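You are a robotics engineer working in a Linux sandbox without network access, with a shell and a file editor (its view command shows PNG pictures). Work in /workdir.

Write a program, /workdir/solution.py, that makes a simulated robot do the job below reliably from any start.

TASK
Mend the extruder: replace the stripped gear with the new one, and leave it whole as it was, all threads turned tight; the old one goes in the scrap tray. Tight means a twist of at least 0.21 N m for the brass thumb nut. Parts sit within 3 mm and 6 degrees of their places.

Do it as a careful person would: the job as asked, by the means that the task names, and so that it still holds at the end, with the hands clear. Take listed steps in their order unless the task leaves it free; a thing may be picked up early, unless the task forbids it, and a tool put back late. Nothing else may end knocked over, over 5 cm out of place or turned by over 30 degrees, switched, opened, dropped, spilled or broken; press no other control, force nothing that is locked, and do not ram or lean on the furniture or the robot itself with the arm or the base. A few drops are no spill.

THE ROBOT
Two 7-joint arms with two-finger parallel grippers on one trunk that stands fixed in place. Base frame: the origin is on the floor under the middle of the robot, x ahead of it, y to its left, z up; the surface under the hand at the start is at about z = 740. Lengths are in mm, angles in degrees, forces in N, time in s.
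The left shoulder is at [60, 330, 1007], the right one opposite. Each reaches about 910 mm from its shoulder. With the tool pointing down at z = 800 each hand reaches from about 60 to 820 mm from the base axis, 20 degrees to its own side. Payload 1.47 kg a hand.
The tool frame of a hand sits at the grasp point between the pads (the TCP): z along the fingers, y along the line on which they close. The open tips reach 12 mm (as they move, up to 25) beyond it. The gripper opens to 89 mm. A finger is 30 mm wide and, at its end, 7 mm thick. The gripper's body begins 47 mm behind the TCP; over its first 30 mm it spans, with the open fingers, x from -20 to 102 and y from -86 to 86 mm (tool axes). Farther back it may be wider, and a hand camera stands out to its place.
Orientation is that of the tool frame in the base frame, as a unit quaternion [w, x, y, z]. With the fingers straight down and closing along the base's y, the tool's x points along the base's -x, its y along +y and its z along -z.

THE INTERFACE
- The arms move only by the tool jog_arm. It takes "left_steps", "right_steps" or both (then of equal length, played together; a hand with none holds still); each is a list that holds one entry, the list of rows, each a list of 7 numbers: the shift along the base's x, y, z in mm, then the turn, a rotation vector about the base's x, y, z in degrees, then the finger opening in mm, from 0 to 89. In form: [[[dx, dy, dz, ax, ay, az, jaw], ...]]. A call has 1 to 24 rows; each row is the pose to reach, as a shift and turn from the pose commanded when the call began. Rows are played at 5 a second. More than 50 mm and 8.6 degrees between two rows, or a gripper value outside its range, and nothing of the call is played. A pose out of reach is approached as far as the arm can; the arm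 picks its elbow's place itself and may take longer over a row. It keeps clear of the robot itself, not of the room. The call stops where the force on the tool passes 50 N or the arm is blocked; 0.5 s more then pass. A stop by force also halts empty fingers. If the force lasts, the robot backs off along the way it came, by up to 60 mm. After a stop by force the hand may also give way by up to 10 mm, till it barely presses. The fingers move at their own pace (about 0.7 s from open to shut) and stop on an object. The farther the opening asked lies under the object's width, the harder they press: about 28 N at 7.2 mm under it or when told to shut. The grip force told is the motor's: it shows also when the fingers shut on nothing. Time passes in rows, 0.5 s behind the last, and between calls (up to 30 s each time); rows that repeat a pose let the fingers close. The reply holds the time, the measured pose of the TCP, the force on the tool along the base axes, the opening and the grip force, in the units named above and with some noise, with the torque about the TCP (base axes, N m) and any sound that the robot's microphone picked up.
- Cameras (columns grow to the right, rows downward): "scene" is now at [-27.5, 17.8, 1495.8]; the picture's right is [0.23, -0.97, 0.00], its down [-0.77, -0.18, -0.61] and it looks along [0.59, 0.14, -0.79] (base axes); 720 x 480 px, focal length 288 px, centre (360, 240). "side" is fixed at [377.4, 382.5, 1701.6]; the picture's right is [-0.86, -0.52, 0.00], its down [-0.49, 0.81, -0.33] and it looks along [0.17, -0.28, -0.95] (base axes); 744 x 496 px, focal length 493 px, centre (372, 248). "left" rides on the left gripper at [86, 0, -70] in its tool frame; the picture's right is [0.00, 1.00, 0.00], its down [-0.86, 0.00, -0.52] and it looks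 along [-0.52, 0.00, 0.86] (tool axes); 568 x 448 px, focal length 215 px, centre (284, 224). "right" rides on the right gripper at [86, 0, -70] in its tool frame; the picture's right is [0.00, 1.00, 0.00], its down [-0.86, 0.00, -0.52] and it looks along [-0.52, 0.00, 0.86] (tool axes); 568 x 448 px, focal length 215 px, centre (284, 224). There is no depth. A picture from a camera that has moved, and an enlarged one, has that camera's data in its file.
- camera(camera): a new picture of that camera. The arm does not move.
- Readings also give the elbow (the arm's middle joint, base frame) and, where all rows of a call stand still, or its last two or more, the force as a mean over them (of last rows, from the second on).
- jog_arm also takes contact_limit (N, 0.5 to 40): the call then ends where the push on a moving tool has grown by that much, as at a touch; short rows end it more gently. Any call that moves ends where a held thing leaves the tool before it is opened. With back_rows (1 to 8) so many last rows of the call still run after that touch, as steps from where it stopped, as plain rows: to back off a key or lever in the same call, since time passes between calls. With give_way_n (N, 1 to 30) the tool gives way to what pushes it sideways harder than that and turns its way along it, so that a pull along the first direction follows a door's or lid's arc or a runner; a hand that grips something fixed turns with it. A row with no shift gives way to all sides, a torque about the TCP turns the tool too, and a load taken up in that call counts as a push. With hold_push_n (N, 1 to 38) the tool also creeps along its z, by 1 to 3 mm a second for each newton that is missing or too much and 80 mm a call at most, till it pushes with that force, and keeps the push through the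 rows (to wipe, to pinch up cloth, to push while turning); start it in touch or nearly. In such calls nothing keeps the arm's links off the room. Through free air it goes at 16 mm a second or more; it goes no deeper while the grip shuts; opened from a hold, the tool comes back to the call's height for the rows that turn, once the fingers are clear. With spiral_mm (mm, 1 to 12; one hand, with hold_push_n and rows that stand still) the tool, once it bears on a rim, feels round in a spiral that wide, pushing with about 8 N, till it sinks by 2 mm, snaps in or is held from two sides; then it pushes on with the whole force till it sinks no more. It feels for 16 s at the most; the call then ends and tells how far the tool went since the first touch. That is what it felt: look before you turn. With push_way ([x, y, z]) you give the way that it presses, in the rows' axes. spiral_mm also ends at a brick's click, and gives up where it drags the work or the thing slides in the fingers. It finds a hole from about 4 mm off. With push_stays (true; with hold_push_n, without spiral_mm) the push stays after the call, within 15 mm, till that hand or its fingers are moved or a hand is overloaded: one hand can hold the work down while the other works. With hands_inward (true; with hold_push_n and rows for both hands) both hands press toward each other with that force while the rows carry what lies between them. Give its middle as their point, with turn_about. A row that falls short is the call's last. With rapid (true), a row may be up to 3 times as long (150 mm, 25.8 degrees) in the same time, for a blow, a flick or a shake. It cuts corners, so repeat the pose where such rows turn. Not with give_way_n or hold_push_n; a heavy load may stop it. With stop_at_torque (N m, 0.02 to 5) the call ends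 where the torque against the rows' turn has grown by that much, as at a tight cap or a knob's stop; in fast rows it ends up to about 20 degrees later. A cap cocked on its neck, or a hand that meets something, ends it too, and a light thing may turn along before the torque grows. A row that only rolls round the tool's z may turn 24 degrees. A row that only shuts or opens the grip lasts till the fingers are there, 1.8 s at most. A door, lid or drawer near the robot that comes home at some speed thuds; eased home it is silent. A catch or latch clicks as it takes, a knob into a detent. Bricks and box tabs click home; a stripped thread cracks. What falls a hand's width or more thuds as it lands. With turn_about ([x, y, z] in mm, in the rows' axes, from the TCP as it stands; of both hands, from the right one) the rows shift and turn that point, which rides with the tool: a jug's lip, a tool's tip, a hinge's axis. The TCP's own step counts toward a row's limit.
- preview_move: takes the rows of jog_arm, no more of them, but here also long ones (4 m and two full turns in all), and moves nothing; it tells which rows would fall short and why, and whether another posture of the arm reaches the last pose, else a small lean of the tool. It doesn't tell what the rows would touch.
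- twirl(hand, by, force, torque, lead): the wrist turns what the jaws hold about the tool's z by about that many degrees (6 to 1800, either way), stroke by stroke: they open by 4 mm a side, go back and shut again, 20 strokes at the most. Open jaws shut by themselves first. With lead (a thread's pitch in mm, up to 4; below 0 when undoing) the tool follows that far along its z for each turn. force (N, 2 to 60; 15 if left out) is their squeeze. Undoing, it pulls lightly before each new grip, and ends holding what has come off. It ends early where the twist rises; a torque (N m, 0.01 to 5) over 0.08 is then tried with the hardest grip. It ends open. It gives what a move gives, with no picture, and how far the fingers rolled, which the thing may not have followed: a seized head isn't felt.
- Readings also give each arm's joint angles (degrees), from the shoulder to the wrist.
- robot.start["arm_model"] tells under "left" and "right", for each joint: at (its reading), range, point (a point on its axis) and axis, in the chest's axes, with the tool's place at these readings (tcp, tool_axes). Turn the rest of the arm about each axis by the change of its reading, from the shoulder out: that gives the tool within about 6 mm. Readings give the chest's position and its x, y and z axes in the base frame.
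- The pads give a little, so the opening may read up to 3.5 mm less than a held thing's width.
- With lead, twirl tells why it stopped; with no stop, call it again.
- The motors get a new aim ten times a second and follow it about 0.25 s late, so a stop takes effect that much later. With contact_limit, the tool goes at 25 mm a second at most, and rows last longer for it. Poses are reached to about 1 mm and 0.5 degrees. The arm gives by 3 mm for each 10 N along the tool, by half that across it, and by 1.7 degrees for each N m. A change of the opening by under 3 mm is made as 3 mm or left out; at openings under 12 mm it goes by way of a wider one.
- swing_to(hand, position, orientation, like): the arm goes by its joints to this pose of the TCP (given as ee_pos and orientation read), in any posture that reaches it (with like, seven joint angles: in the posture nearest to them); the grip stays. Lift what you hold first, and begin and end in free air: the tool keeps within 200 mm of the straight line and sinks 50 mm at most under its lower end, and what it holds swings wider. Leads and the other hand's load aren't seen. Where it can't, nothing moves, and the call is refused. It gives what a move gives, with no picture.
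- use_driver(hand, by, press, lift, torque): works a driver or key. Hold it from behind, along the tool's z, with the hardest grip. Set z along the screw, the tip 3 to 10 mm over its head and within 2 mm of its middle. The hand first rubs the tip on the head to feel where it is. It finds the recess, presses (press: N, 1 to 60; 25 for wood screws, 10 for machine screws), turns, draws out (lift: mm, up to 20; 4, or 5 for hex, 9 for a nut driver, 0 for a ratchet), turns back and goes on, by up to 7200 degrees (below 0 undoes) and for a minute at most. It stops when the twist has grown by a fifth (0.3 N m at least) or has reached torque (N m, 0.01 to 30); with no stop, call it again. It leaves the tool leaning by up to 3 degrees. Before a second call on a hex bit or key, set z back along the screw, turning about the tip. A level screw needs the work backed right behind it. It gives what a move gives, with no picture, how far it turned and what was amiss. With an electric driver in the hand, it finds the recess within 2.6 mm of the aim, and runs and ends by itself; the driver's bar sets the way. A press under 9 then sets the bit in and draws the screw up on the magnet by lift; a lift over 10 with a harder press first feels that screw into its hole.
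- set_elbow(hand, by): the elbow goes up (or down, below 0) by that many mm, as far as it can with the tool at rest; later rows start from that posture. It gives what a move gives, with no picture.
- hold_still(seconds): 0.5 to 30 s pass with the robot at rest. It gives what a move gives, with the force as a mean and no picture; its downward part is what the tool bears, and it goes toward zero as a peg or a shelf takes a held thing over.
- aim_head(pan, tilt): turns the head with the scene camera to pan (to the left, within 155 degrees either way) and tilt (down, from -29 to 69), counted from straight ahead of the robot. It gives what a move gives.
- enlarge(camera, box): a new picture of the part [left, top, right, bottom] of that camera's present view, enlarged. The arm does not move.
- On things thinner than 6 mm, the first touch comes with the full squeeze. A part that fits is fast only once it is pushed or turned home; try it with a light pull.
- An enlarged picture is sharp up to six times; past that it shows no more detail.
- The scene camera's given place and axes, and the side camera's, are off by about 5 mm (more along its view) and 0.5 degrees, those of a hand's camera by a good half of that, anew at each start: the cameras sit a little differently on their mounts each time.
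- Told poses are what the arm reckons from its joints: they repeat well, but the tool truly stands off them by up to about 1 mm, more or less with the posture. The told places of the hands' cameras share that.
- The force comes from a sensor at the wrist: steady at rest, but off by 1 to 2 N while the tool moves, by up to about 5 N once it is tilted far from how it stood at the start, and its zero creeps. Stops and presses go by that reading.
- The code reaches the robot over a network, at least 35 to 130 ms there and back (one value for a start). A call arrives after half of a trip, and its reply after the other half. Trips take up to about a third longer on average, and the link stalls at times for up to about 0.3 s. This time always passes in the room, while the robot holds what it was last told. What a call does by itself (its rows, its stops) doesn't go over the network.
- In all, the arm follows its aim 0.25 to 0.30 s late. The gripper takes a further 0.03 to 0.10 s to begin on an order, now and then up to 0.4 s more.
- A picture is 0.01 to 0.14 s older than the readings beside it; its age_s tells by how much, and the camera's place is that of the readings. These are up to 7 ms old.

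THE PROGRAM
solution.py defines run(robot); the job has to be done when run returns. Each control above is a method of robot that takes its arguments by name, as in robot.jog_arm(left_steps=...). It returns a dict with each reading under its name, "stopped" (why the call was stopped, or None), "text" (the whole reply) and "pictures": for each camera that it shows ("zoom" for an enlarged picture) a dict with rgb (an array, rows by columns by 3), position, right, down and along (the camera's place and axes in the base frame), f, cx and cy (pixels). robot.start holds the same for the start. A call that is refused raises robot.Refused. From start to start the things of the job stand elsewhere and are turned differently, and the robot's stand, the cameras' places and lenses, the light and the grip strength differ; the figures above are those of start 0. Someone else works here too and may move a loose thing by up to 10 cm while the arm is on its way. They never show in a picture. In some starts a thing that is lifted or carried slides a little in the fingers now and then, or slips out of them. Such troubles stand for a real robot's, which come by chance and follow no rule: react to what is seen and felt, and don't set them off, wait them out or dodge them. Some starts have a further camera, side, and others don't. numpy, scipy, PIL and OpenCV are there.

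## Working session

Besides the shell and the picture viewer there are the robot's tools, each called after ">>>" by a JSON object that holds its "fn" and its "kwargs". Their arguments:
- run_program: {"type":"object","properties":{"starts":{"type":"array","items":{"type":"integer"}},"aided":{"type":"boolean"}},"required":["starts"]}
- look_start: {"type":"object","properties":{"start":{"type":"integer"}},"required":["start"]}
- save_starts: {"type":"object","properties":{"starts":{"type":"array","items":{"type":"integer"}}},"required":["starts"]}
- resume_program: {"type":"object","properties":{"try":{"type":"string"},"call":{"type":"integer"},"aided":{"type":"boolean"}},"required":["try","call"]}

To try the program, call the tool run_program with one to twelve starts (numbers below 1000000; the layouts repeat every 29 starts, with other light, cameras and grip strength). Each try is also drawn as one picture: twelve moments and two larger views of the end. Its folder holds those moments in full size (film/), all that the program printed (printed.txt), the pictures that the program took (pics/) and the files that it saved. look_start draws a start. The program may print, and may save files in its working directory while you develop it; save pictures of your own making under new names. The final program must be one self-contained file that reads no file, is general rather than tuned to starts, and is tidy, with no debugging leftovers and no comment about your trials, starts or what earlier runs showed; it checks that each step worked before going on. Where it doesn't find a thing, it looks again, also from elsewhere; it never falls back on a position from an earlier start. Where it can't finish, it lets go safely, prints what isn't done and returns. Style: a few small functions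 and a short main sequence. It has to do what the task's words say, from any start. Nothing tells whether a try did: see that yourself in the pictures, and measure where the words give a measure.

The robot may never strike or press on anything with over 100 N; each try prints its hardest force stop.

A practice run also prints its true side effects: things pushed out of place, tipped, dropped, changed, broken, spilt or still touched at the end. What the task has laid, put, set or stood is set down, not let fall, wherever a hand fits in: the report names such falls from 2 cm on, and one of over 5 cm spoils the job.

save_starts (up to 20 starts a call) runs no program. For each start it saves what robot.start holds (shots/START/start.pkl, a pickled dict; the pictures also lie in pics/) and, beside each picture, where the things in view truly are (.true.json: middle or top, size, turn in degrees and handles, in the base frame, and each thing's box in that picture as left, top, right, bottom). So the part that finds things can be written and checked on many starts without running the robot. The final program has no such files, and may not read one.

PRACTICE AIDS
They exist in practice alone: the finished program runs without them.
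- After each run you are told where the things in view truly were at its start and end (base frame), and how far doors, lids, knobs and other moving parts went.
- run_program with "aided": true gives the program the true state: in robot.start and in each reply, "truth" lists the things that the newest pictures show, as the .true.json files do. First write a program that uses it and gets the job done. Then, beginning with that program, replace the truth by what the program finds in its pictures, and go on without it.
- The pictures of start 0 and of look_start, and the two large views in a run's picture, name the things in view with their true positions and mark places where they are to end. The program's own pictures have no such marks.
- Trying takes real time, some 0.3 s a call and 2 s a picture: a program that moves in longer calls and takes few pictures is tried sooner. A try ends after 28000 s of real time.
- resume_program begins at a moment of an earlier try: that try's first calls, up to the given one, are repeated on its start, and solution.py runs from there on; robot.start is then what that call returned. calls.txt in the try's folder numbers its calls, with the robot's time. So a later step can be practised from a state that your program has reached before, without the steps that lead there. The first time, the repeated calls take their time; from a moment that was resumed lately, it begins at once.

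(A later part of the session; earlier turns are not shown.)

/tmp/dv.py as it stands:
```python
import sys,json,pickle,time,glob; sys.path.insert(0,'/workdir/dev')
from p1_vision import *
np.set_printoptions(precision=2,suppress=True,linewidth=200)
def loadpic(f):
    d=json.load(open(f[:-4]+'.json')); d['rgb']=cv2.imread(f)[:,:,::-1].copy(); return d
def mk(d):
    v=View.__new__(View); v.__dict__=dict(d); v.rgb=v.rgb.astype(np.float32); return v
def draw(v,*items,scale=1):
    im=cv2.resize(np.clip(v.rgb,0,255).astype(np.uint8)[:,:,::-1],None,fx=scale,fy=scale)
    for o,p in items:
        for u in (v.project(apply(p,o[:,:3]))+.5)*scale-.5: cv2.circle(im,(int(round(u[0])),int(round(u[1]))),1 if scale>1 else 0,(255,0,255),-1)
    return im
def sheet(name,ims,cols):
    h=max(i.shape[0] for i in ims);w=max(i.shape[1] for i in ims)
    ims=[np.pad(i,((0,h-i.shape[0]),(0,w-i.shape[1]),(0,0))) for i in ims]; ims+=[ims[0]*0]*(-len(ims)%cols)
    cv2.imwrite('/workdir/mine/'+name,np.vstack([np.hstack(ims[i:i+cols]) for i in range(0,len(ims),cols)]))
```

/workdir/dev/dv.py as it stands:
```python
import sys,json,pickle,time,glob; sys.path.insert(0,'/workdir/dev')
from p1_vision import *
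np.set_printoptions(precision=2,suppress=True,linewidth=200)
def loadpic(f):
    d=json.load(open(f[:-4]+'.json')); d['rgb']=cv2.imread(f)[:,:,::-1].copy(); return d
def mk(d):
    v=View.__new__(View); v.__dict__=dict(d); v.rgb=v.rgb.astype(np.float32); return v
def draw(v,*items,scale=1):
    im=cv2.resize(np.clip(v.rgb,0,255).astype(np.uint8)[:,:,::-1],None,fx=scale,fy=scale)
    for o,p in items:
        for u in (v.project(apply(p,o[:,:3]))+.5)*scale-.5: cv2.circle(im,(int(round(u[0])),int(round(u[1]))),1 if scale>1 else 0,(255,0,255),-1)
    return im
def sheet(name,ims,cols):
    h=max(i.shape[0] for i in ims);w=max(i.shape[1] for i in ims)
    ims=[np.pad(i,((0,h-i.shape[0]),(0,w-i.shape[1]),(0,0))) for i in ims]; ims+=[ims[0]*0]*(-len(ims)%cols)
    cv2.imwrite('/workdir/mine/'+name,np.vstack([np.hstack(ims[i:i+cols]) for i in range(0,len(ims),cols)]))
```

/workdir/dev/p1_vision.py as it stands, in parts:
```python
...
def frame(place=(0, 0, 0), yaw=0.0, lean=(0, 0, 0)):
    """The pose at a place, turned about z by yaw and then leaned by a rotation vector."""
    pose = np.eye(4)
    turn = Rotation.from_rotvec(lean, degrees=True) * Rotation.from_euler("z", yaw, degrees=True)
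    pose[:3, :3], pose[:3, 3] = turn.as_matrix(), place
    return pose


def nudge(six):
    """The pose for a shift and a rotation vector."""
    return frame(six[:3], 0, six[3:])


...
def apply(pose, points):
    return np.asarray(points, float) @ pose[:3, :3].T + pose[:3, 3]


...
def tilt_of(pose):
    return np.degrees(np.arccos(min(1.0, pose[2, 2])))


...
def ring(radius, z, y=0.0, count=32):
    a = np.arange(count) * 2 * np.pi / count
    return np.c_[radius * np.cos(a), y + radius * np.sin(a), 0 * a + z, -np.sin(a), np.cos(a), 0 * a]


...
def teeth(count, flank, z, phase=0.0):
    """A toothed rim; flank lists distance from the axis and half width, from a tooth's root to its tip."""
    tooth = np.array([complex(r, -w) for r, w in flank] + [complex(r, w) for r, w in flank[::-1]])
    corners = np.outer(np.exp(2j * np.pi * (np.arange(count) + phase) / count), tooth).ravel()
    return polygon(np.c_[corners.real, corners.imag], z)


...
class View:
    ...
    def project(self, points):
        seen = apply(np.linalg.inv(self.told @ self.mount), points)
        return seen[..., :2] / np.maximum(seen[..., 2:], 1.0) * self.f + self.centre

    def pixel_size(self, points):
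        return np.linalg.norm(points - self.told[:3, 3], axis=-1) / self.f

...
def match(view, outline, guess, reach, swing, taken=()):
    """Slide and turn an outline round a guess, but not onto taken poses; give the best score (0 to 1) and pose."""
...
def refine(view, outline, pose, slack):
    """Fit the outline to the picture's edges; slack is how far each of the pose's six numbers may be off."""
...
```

View /workdir/mine/z1.png

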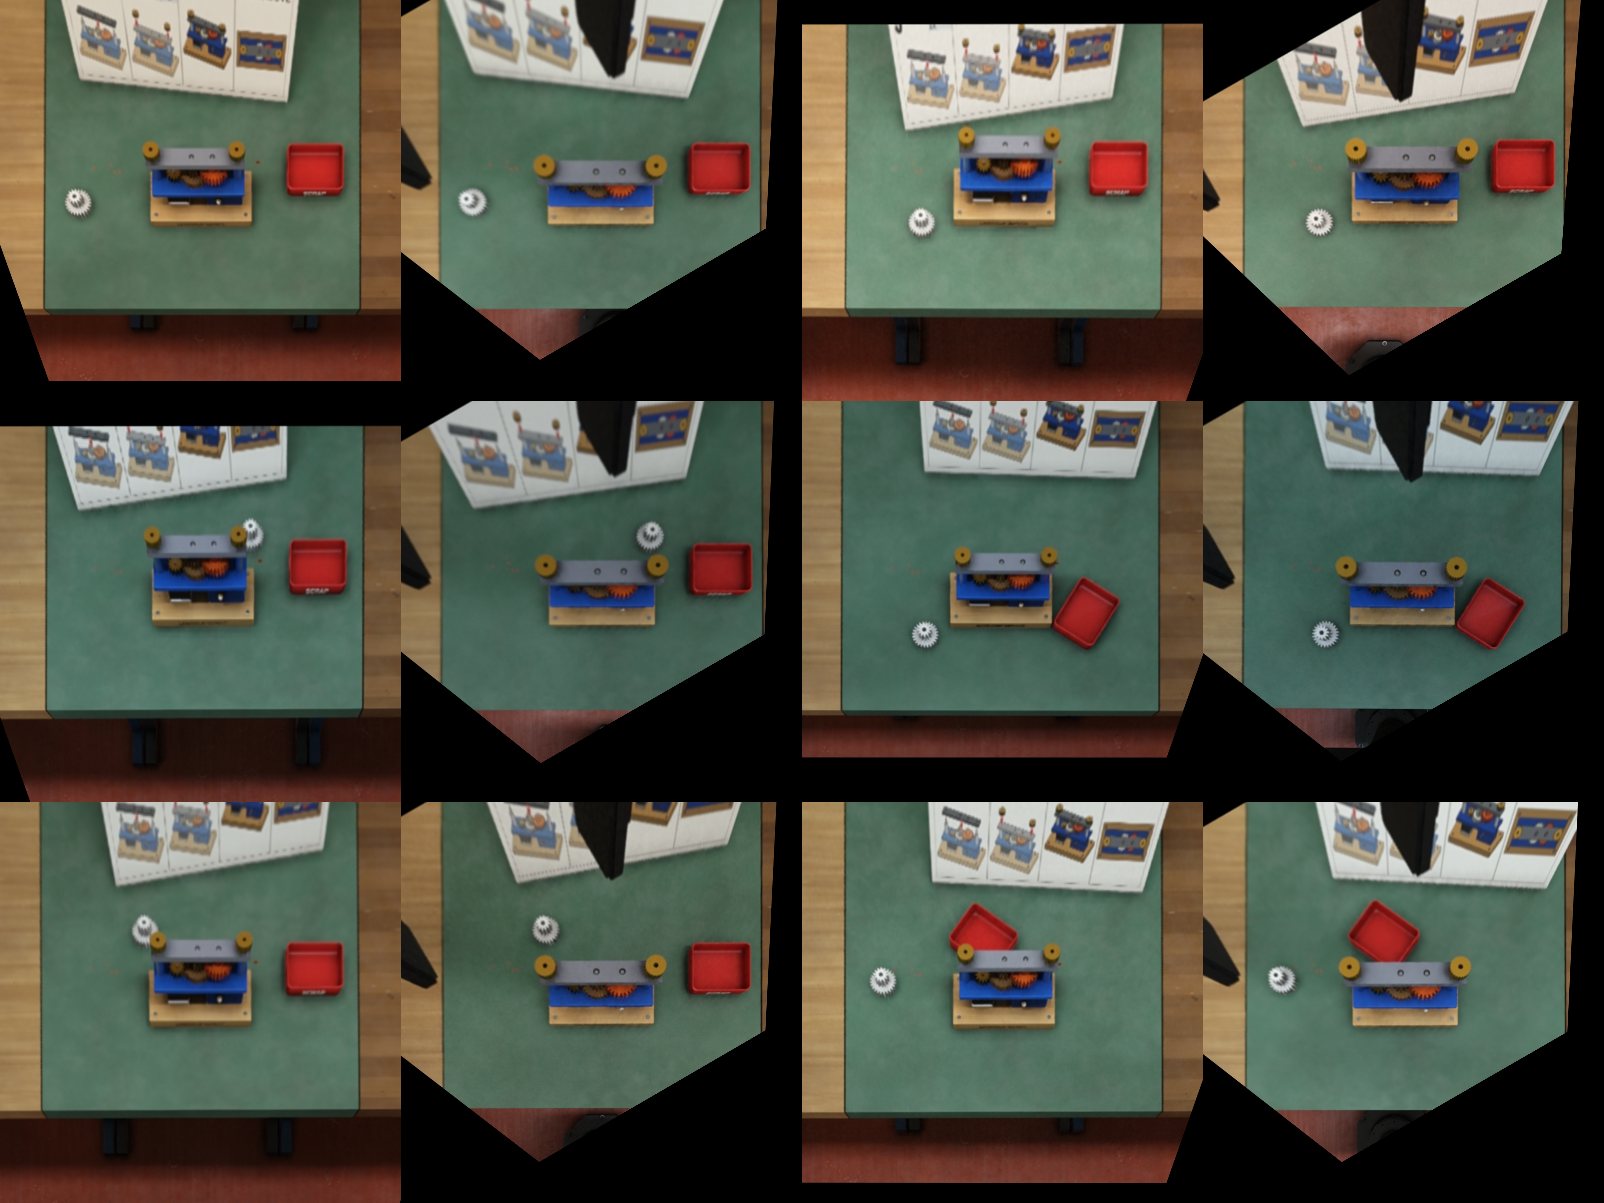

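```bash
cd /workdir && cat > /tmp/t7.py <<'E'
from dv import *
NUT=np.vstack([teeth(24,[(13.05,1.16),(14.04,.62)],15),ring(3.3,15)])
FLAT=np.array([9,9,.01,.01,.01,9]); LOOSE=np.array([9,9,9,1,1,9])
D={}
for s in (0,5,11,6,17,2):
    E,out=pickle.load(open(f'runs/014_start{s}/calib.pkl','rb'))
    for h in ('left','right'):
        S=[];C=[]
        for o in out:
            if o[0]==h+' cal':
                v=mk(o[1]); sc,p=match(v,NUT,frame((E[0],E[1]+o[2],848)),12,7.5); p=refine(v,NUT,p,LOOSE); sc2=match(v,NUT,p,0,0)[0]
                px=v.project(apply(p,(0,0,15))); v.rgb=None
                S.append((v,o[2],px,sc,sc2,o[3],o[4],apply(p,(0,0,15))))
            if o[0] in (h+' above',h+' open',h+' shut'):
                v=mk(o[1]); sc,p=match(v,NUT,frame((E[0],E[1]+o[2],848)),12,7.5); p=refine(v,NUT,p,LOOSE); v.rgb=None
                C.append((o[0],v,v.project(apply(p,(0,0,15))),o[3],o[4] if len(o)>4 else None,sc,apply(p,(0,0,15)),tilt_of(p)))
        T=[o[2] for o in out if o[0]==h+' touch']
        D[s,h]=(E,S,C,T); print(s,h,np.array([x[3] for x in S]),np.array([x[4] for x in S]),np.array([c[5] for c in C]))
pickle.dump(D,open('/tmp/D.pkl','wb'))
E
python /tmp/t7.py
cat > /tmp/t8.py <<'E'
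from dv import *
D=pickle.load(open('/tmp/D.pkl','rb'))
def solve(E,S,zs,use=lambda x:True):
    S=[x for x in S if x[4]>.55 and use(x)]
    def f(x):
        site=frame((E[0]+x[6],E[1]+x[7],740+x[8]),x[9]); r=[]
        for v,dy,px,*_ in S:
            v.mount=nudge(x[:6]); P=apply(site,(0,dy,123)); r.append((v.project(P)-px)*v.pixel_size(P))
        return np.r_[np.ravel(r)/.4,x[:3]/3,x[3:6]/.4,x[8]/zs]
    r=least_squares(f,np.zeros(10),loss='soft_l1',f_scale=2); return r.x,np.sqrt(np.mean(r.fun[:-7]**2))*.4
def onplane(v,px,z):
    T=v.told@v.mount; d=T[:3,:3]@np.r_[(px-v.centre)/v.f,1]; return T[:3,3]+d*(z-T[2,3])/d[2]
for (s,h),(E,S,C,T) in D.items():
    for name,zs,use in (('free',10,lambda x:True),('z',.3,lambda x:True),('notilt',.3,lambda x:x[6]==0)):
        x,r=solve(E,S,zs,use); o=[]
        for tag,v,px,pose,F,sc,P3,tl in C:
            v.mount=nudge(x[:6]); P=onplane(v,px,863+x[8]); q=apply(np.linalg.inv(pose),P)
            Q=apply(np.linalg.inv(pose)@v.told@v.mount@np.linalg.inv(v.told),P3)
            if 'shut' in tag: o.append(q[:2]); 
            if 'shut' in tag and name=='z': o.append(Q-q)
            if 'open' not in tag and name=='z' and 0: o.append(P[:2]-E[:2])
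        print(s,h,name.ljust(6),x[:6],x[6:],round(r,2),np.round(np.array(T)-872.5,1),*o)
E
python /tmp/t8.py
```

```text
0 left [0.88 0.89 0.9  0.56 0.87 0.89 0.85 0.05 0.91 0.87 0.89 0.87] [0.91 0.92 0.92 0.58 0.9  0.92 0.87 0.01 0.94 0.94 0.92 0.9 ] [0.87 0.88 0.88 0.87 0.86 0.83]
0 right [0.83 0.87 0.67 0.86 0.89 0.79 0.04 0.84 0.9  0.85 0.8  0.86] [0.91 0.93 0.73 0.94 0.92 0.89 0.04 0.91 0.95 0.94 0.91 0.94] [0.8  0.71 0.68 0.83 0.78 0.7 ]
5 left [0.89 0.91 0.9  0.03 0.74 0.9  0.89 0.   0.86 0.82 0.87 0.13] [0.87 0.89 0.89 0.03 0.74 0.91 0.87 0.   0.88 0.82 0.86 0.09] [0.89 0.9  0.88 0.89 0.92 0.87]
5 right [0.77 0.83 0.56 0.77 0.79 0.73 0.04 0.71 0.86 0.78 0.74 0.82] [0.92 0.93 0.62 0.93 0.91 0.88 0.05 0.9  0.95 0.93 0.91 0.93] [0.69 0.56 0.49 0.71 0.62 0.53]
11 left [0.88 0.86 0.88 0.5  0.86 0.86 0.82 0.05 0.88 0.87 0.85 0.86] [0.91 0.91 0.92 0.52 0.9  0.91 0.86 0.02 0.95 0.94 0.93 0.89] [0.84 0.8  0.78 0.84 0.84 0.81]
11 right [0.86 0.87 0.   0.88 0.9  0.69 0.   0.9  0.26 0.9  0.09 0.88] [0.82 0.82 0.   0.92 0.91 0.71 0.   0.9  0.29 0.92 0.09 0.89] []
6 left [0.9  0.88 0.92 0.66 0.89 0.88 0.9  0.04 0.89 0.94 0.91 0.89] [0.91 0.9  0.94 0.68 0.9  0.91 0.92 0.03 0.91 0.94 0.93 0.91] [0.86 0.87 0.89 0.91 0.92 0.9 ]
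6 right [0.9  0.91 0.52 0.92 0.9  0.87 0.04 0.86 0.94 0.92 0.91 0.91] [0.91 0.91 0.49 0.93 0.93 0.9  0.02 0.91 0.95 0.94 0.93 0.92] [0.89 0.91 0.89 0.91 0.9  0.88]
17 left [0.89 0.91 0.85 0.66 0.83 0.87 0.83 0.05 0.88 0.9  0.89 0.85] [0.93 0.93 0.93 0.69 0.88 0.92 0.9  0.02 0.95 0.95 0.93 0.92] [0.83 0.77 0.76 0.84 0.83 0.84]
17 right [0.91 0.92 0.65 0.92 0.89 0.92 0.04 0.86 0.93 0.94 0.9  0.92] [0.93 0.93 0.66 0.94 0.92 0.92 0.02 0.91 0.95 0.95 0.91 0.93] [0.89 0.89 0.87 0.91 0.91 0.9 ]
2 left [0.91 0.88 0.88 0.61 0.85 0.88 0.85 0.05 0.92 0.94 0.91 0.89] [0.92 0.92 0.92 0.61 0.86 0.92 0.86 0.04 0.95 0.95 0.93 0.91] [0.86 0.89 0.89 0.88 0.89 0.87]
2 right [0.91 0.92 0.69 0.93 0.92 0.9  0.04 0.88 0.93 0.93 0.91 0.93] [0.92 0.93 0.69 0.94 0.92 0.92 0.01 0.91 0.95 0.95 0.93 0.93] [0.87 0.89 0.91 0.92 0.91 0.91]
0 left free   [-0.17  1.05  2.3   0.05 -0.15 -0.13] [ 0.08 -0.2   0.94  0.11] 0.1 [0.] [-0.21  0.25] [-0.27 -0.1 ]
0 left z      [-0.14  0.59  2.9   0.02 -0.16 -0.14] [ 0.09 -0.24  0.2   0.12] 0.14 [0.] [-0.21  0.27] [ 0.15  0.   -0.14] [-0.27 -0.09] [-0.13 -0.    0.12]
0 left notilt [-0.1   0.59  3.08  0.06 -0.17 -0.1 ] [ 0.09 -0.2   0.02  0.06] 0.09 [0.] [-0.21  0.27] [-0.27 -0.08]
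0 right free   [ 2.77 -0.02 -4.29 -0.04  0.34  0.07] [ 0.19 -0.37  1.2   0.03] 0.11 [0.] [-0.46 -0.28] [ 0.38 -0.  ]
0 right z      [ 2.72 -0.63 -3.49 -0.09  0.36  0.08] [ 0.18 -0.32  0.22  0.03] 0.19 [0.] [-0.46 -0.31] [ 0.47 -0.02 -0.47] [ 0.39 -0.02] [ 0.17 -0.01 -0.17]
0 right notilt [ 2.86 -0.63 -3.2  -0.02  0.31  0.09] [ 0.21 -0.41 -0.02  0.  ] 0.1 [0.] [-0.51 -0.27] [0.33 0.02]
5 left free   [ 0.41 -1.06  0.62  0.08  0.24 -0.17] [ 0.39 -0.15  0.52  0.12] 0.21 [] [0.03 0.02] [-0.02 -0.15]
5 left z      [ 0.38 -1.49  0.96 -0.01  0.24 -0.15] [ 0.38 -0.18  0.1   0.1 ] 0.21 [] [0.02 0.  ] [ 0.54 -0.   -0.51] [-0.02 -0.17] [ 0.13 -0.   -0.12]
5 left notilt [ 0.89 -1.61  1.11 -0.01  0.1   0.03] [ 0.15 -0.31  0.02 -0.15] 0.15 [] [-0.13  0.12] [-0.18 -0.05]
5 right free   [ 1.05  1.34 -4.7   0.09  0.2   0.03] [-0.03 -0.48  0.91  0.14] 0.22 [-0.4] [0.27 0.2 ] [0.3  0.13]
5 right z      [ 1.02  0.86 -4.06  0.04  0.21  0.03] [-0.04 -0.44  0.18  0.15] 0.26 [-0.4] [0.25 0.19] [ 0.52 -0.01 -0.53] [0.29 0.12] [ 0.33 -0.   -0.34]
5 right notilt [ 1.14  0.85 -3.76  0.1   0.15  0.05] [ 0.07 -0.57 -0.03  0.12] 0.19 [-0.4] [0.16 0.18] [0.19 0.11]
11 left free   [ 0.91 -0.79  2.93 -0.04 -0.17 -0.02] [-0.24 -0.35  0.74  0.04] 0.1 [-0.3] [-0.25  0.44] [0.07 0.45]
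11 left z      [ 0.96 -1.18  3.45 -0.08 -0.18 -0.03] [-0.24 -0.39  0.15  0.05] 0.11 [-0.3] [-0.25  0.45] [ 0.08 -0.   -0.08] [0.07 0.47] [ 0.02 -0.   -0.02]
11 left notilt [ 0.8  -1.17  3.58 -0.05 -0.13 -0.1 ] [-0.18 -0.34  0.03  0.14] 0.1 [-0.3] [-0.25  0.44] [0.07 0.45]
11 right free   [-0.16  0.07  1.28 -0.01  0.22 -0.01] [-0.03 -0.4   0.68  0.06] 0.13 []
11 right z      [-0.1  -0.52  1.7  -0.13  0.2  -0.01] [-0.03 -0.38  0.14  0.09] 0.15 []
11 right notilt [-0.05 -0.37  1.9  -0.04  0.17  0.1 ] [ 0.18 -0.61  0.02 -0.1 ] 0.12 []
6 left free   [-1.53 -0.61 -0.87 -0.04 -0.1   0.09] [-0.66 -0.22  0.35 -0.46] 0.09 [-0.2] [-0.28  0.19] [-0.4   0.14]
6 left z      [-1.51 -0.79 -0.65 -0.05 -0.11  0.08] [-0.66 -0.24  0.07 -0.46] 0.1 [-0.2] [-0.28  0.2 ] [ 0.21  0.   -0.21] [-0.4   0.15] [ 0.41  0.01 -0.4 ]
6 left notilt [-1.61 -0.8  -0.57 -0.05 -0.08  0.01] [-0.62 -0.23 -0.   -0.38] 0.07 [-0.2] [-0.26  0.2 ] [-0.38  0.15]
6 right free   [ 1.05  3.14  2.3  -0.02 -0.03 -0.26] [-0.37 -0.54  0.67 -0.06] 0.08 [-0.5] [0.87 0.25] [ 0.52 -0.2 ]
6 right z      [ 1.01  2.78  2.76 -0.06 -0.02 -0.26] [-0.37 -0.51  0.14 -0.06] 0.11 [-0.5] [0.86 0.24] [-0.01  0.    0.01] [ 0.52 -0.22] [ 0.12 -0.   -0.13]
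6 right notilt [ 1.22  2.81  2.89 -0.01 -0.11 -0.1 ] [-0.23 -0.56  0.01 -0.25] 0.07 [-0.5] [0.85 0.2 ] [ 0.51 -0.25]
17 left free   [-0.11 -0.12 -1.71 -0.01  0.37  0.12] [0.9  0.82 0.79 0.2 ] 0.11 [-0.2] [-0.64 -0.33] [ 0.51 -0.38]
17 left z      [-0.06 -0.53 -1.19 -0.04  0.35  0.11] [0.9  0.78 0.16 0.2 ] 0.15 [-0.2] [-0.64 -0.32] [ 0.28 -0.   -0.28] [ 0.52 -0.37] [ 0.03 -0.   -0.03]
17 left notilt [ 0.02 -0.5  -1.1  -0.01  0.32  0.18] [ 0.82  0.77 -0.01  0.13] 0.09 [-0.2] [-0.57 -0.34] [ 0.59 -0.39]
17 right free   [-0.95 -1.67  0.51 -0.    0.14 -0.28] [ 0.28 -0.06  1.12 -0.25] 0.17 [0.1] [ 0.43 -0.4 ] [ 0.84 -0.22]
17 right z      [-1.01 -2.23  1.25 -0.05  0.16 -0.27] [ 0.27 -0.01  0.22 -0.25] 0.21 [0.1] [ 0.43 -0.42] [ 0.13  0.   -0.13] [ 0.84 -0.24] [ 0.06  0.   -0.06]
17 right notilt [-0.53 -2.21  1.43  0.02 -0.02 -0.  ] [ 0.53 -0.07  0.02 -0.58] 0.16 [0.1] [ 0.41 -0.45] [ 0.82 -0.27]
2 left free   [ 1.91 -0.69  0.34 -0.19  0.06 -0.2 ] [-0.56 -1.11  0.92  0.25] 0.13 [0.4] [0.85 0.23] [-1.71  0.28]
2 left z      [ 1.94 -1.15  0.94 -0.22  0.05 -0.21] [-0.56 -1.15  0.18  0.25] 0.16 [0.4] [0.85 0.24] [ 0.27 -0.01 -0.26] [-1.71  0.29] [ 0.18 -0.   -0.18]
2 left notilt [ 2.12 -1.15  1.08 -0.18 -0.01 -0.07] [-0.64 -1.12  0.02  0.07] 0.09 [0.4] [0.83 0.23] [-1.73  0.29]
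2 right free   [ 0.39 -0.6  -1.35  0.2   0.04 -0.04] [ 0.71 -0.34  1.18 -0.25] 0.09 [0.6] [-0.23 -0.15] [-0.2  -0.07]
2 right z      [ 0.34 -1.2  -0.57  0.15  0.06 -0.04] [ 0.7  -0.29  0.24 -0.25] 0.16 [0.6] [-0.23 -0.17] [ 0.23 -0.   -0.23] [-0.2  -0.09] [ 0.17 -0.   -0.17]
2 right notilt [ 0.44 -1.18 -0.33  0.21  0.02 -0.01] [ 0.76 -0.35  0.   -0.29] 0.09 [0.6] [-0.23 -0.17] [-0.2  -0.09]
```

```bash
cd /workdir && cat > /tmp/t9.py <<'E'
from dv import *
D=pickle.load(open('/tmp/D.pkl','rb'))
for zs in (10,.01):
  X=[]
  for (s,h),(E,S,C,T) in D.items():
    S=[x for x in S if x[4]>.55]
    def f(x):
        site=frame((E[0]+x[6],E[1]+x[7],740+x[8]),x[9]); r=[]
        for v,dy,px,*_ in S:
            v.mount=nudge(x[:6]); P=apply(site,(0,dy+np.sign(dy)*x[10],123)); r.append((v.project(P)-px)*v.pixel_size(P))
        return np.r_[np.ravel(r)/.4,x[:3]/3,x[3:6]/.4,x[8]/zs]
    r=least_squares(f,np.zeros(11),loss='soft_l1',f_scale=2); X.append(r.x[6:]); print(s,h,r.x[6:],np.round(np.array(T)-872.5,1))
  print(np.mean(X,0),np.std(X,0))
E
python /tmp/t9.py; grep -h "stopped in" -r runs/011_start0/calls.txt | head -5; head -c 1500 runs/014_start0/calls.txt; ls runs/014_start0
```

```text
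0 left [ 0.09 -1.18 -0.37  0.12  1.76] [0.]
0 right [ 0.17 -1.75  3.08  0.04 -2.56] [0.]
5 left [ 0.56 -0.38  0.35  0.12  0.23] []
5 right [-0.48 -2.04  2.78  0.12 -2.56] [-0.4]
11 left [-0.15 -1.28 -0.47  0.04  1.63] [-0.3]
11 right [ 0.8   0.62 -0.    0.06  0.91] []
6 left [-0.65  0.11  0.79 -0.46 -0.6 ] [-0.2]
6 right [-0.38  0.6  -0.93 -0.05  2.12] [-0.5]
17 left [ 0.9   1.27  1.41  0.21 -0.85] [-0.2]
17 right [ 0.28  0.    1.03 -0.25  0.12] [0.1]
2 left [-0.56 -1.1   0.94  0.25 -0.03] [0.4]
2 right [ 0.7  -0.88  1.92 -0.25 -1.  ] [0.6]
[ 0.11 -0.5   0.88 -0.   -0.07] [0.53 0.99 1.21 0.2  1.48]
0 left [ 0.09 -0.94 -0.    0.12  1.33] [0.]
0 right [0.19 0.25 0.   0.03 1.1 ] [0.]
5 left [ 0.86 -0.77  0.    0.11  0.62] []
5 right [0.1  0.02 0.   0.15 0.78] [-0.4]
11 left [-0.18 -0.97 -0.    0.04  1.09] [-0.3]
11 right [ 0.8   0.62 -0.    0.06  0.9 ] []
6 left [-0.66 -0.4   0.   -0.46  0.31] [-0.2]
6 right [-0.37  0.01 -0.   -0.05  1.04] [-0.5]
17 left [0.9  0.37 0.   0.2  0.8 ] [-0.2]
17 right [ 0.27  0.66  0.   -0.24  1.31] [0.1]
2 left [-0.57 -1.71  0.    0.25  1.05] [0.4]
2 right [ 0.72  0.34  0.   -0.25  1.24] [0.6]
[ 0.18 -0.21  0.   -0.    0.96] [0.53 0.71 0.   0.2  0.29]
1 2.0 s jog_arm
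2 5.0 s jog_arm
3 6.2 s aim_head
4 6.3 s camera
5 6.3 s enlarge
6 8.9 s jog_arm
7 9.0 s enlarge
8 10.6 s jog_arm
9 10.6 s enlarge
10 10.7 s enlarge
11 13.1 s jog_arm
12 13.1 s enlarge
13 13.2 s enlarge
14 14.7 s jog_arm
15 14.8 s enlarge
16 14.8 s enlarge
17 17.0 s jog_arm
18 17.1 s enlarge
19 17.1 s enlarge
20 20.3 s jog_arm
21 20.4 s enlarge
22 20.4 s enlarge
23 23.0 s jog_arm
24 23.1 s enlarge
25 23.1 s enlarge
26 25.7 s jog_arm
27 25.7 s enlarge
28 26.7 s jog_arm
29 26.8 s enlarge
30 28.7 s jog_arm
31 28.7 s enlarge
32 29.9 s jog_arm
33 33.1 s jog_arm
34 33.1 s enlarge
35 34.1 s jog_arm
36 34.1 s enlarge
37 35.9 s jog_arm
38 35.9 s enlarge
39 37.1 s jog_arm
40 38.0 s jog_arm
41 39.0 s jog_arm
42 40.0 s jog_arm
43 43.8 s jog_arm
44 44.8 s jog_arm
45 47.7 s jog_arm
46 51.1 s jog_arm
47 51.1 s enlarge
48 52.7 s jog_arm
49 52.8 s enlarge
50 52.8 s enlarge
51 55.2 s jog_arm
52 55.2 s enlarge
53 55.3 s enlarge
54 56.9 s jog_arm
55 56.9 s enlarge
56 57.0 s enlarge
57 59.2 s jog_arm
58 59.2 s enlarge
59 59.3 s enlarge
60 62.5 s jog_arm
61 62.5 s enlarge
62 62.5 s enlarge
63 65.1 s jog_arm
64 65.2 s enlarge
65 65.2 s enlarge
66 67.8 s jog_arm
67 67.8 s enlarge
68 68.8 s jog_arm
69 68.9 s enlarge
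70 70.8 s jog_arm
71 70.8 s enlarge
72 72.0 s jog_arm
73 75.2 s jog_arm
74 75.2 s enlarge
75 76.2 s jog_arm
76 76.3 s enlarge
77 78.2 s jog_arm
78 78.2 s enlarge
79 79.4 s jog_arm
80 80.4 s jog_arm
81 81.9 s jog_arm
82 82.8 s jog_arm
83 86.4 s jog_arm
84 87.3 s jog_arm
85 9calib.pkl
calls.txt
film
film.png
pics
printed.txt
solution.py
```

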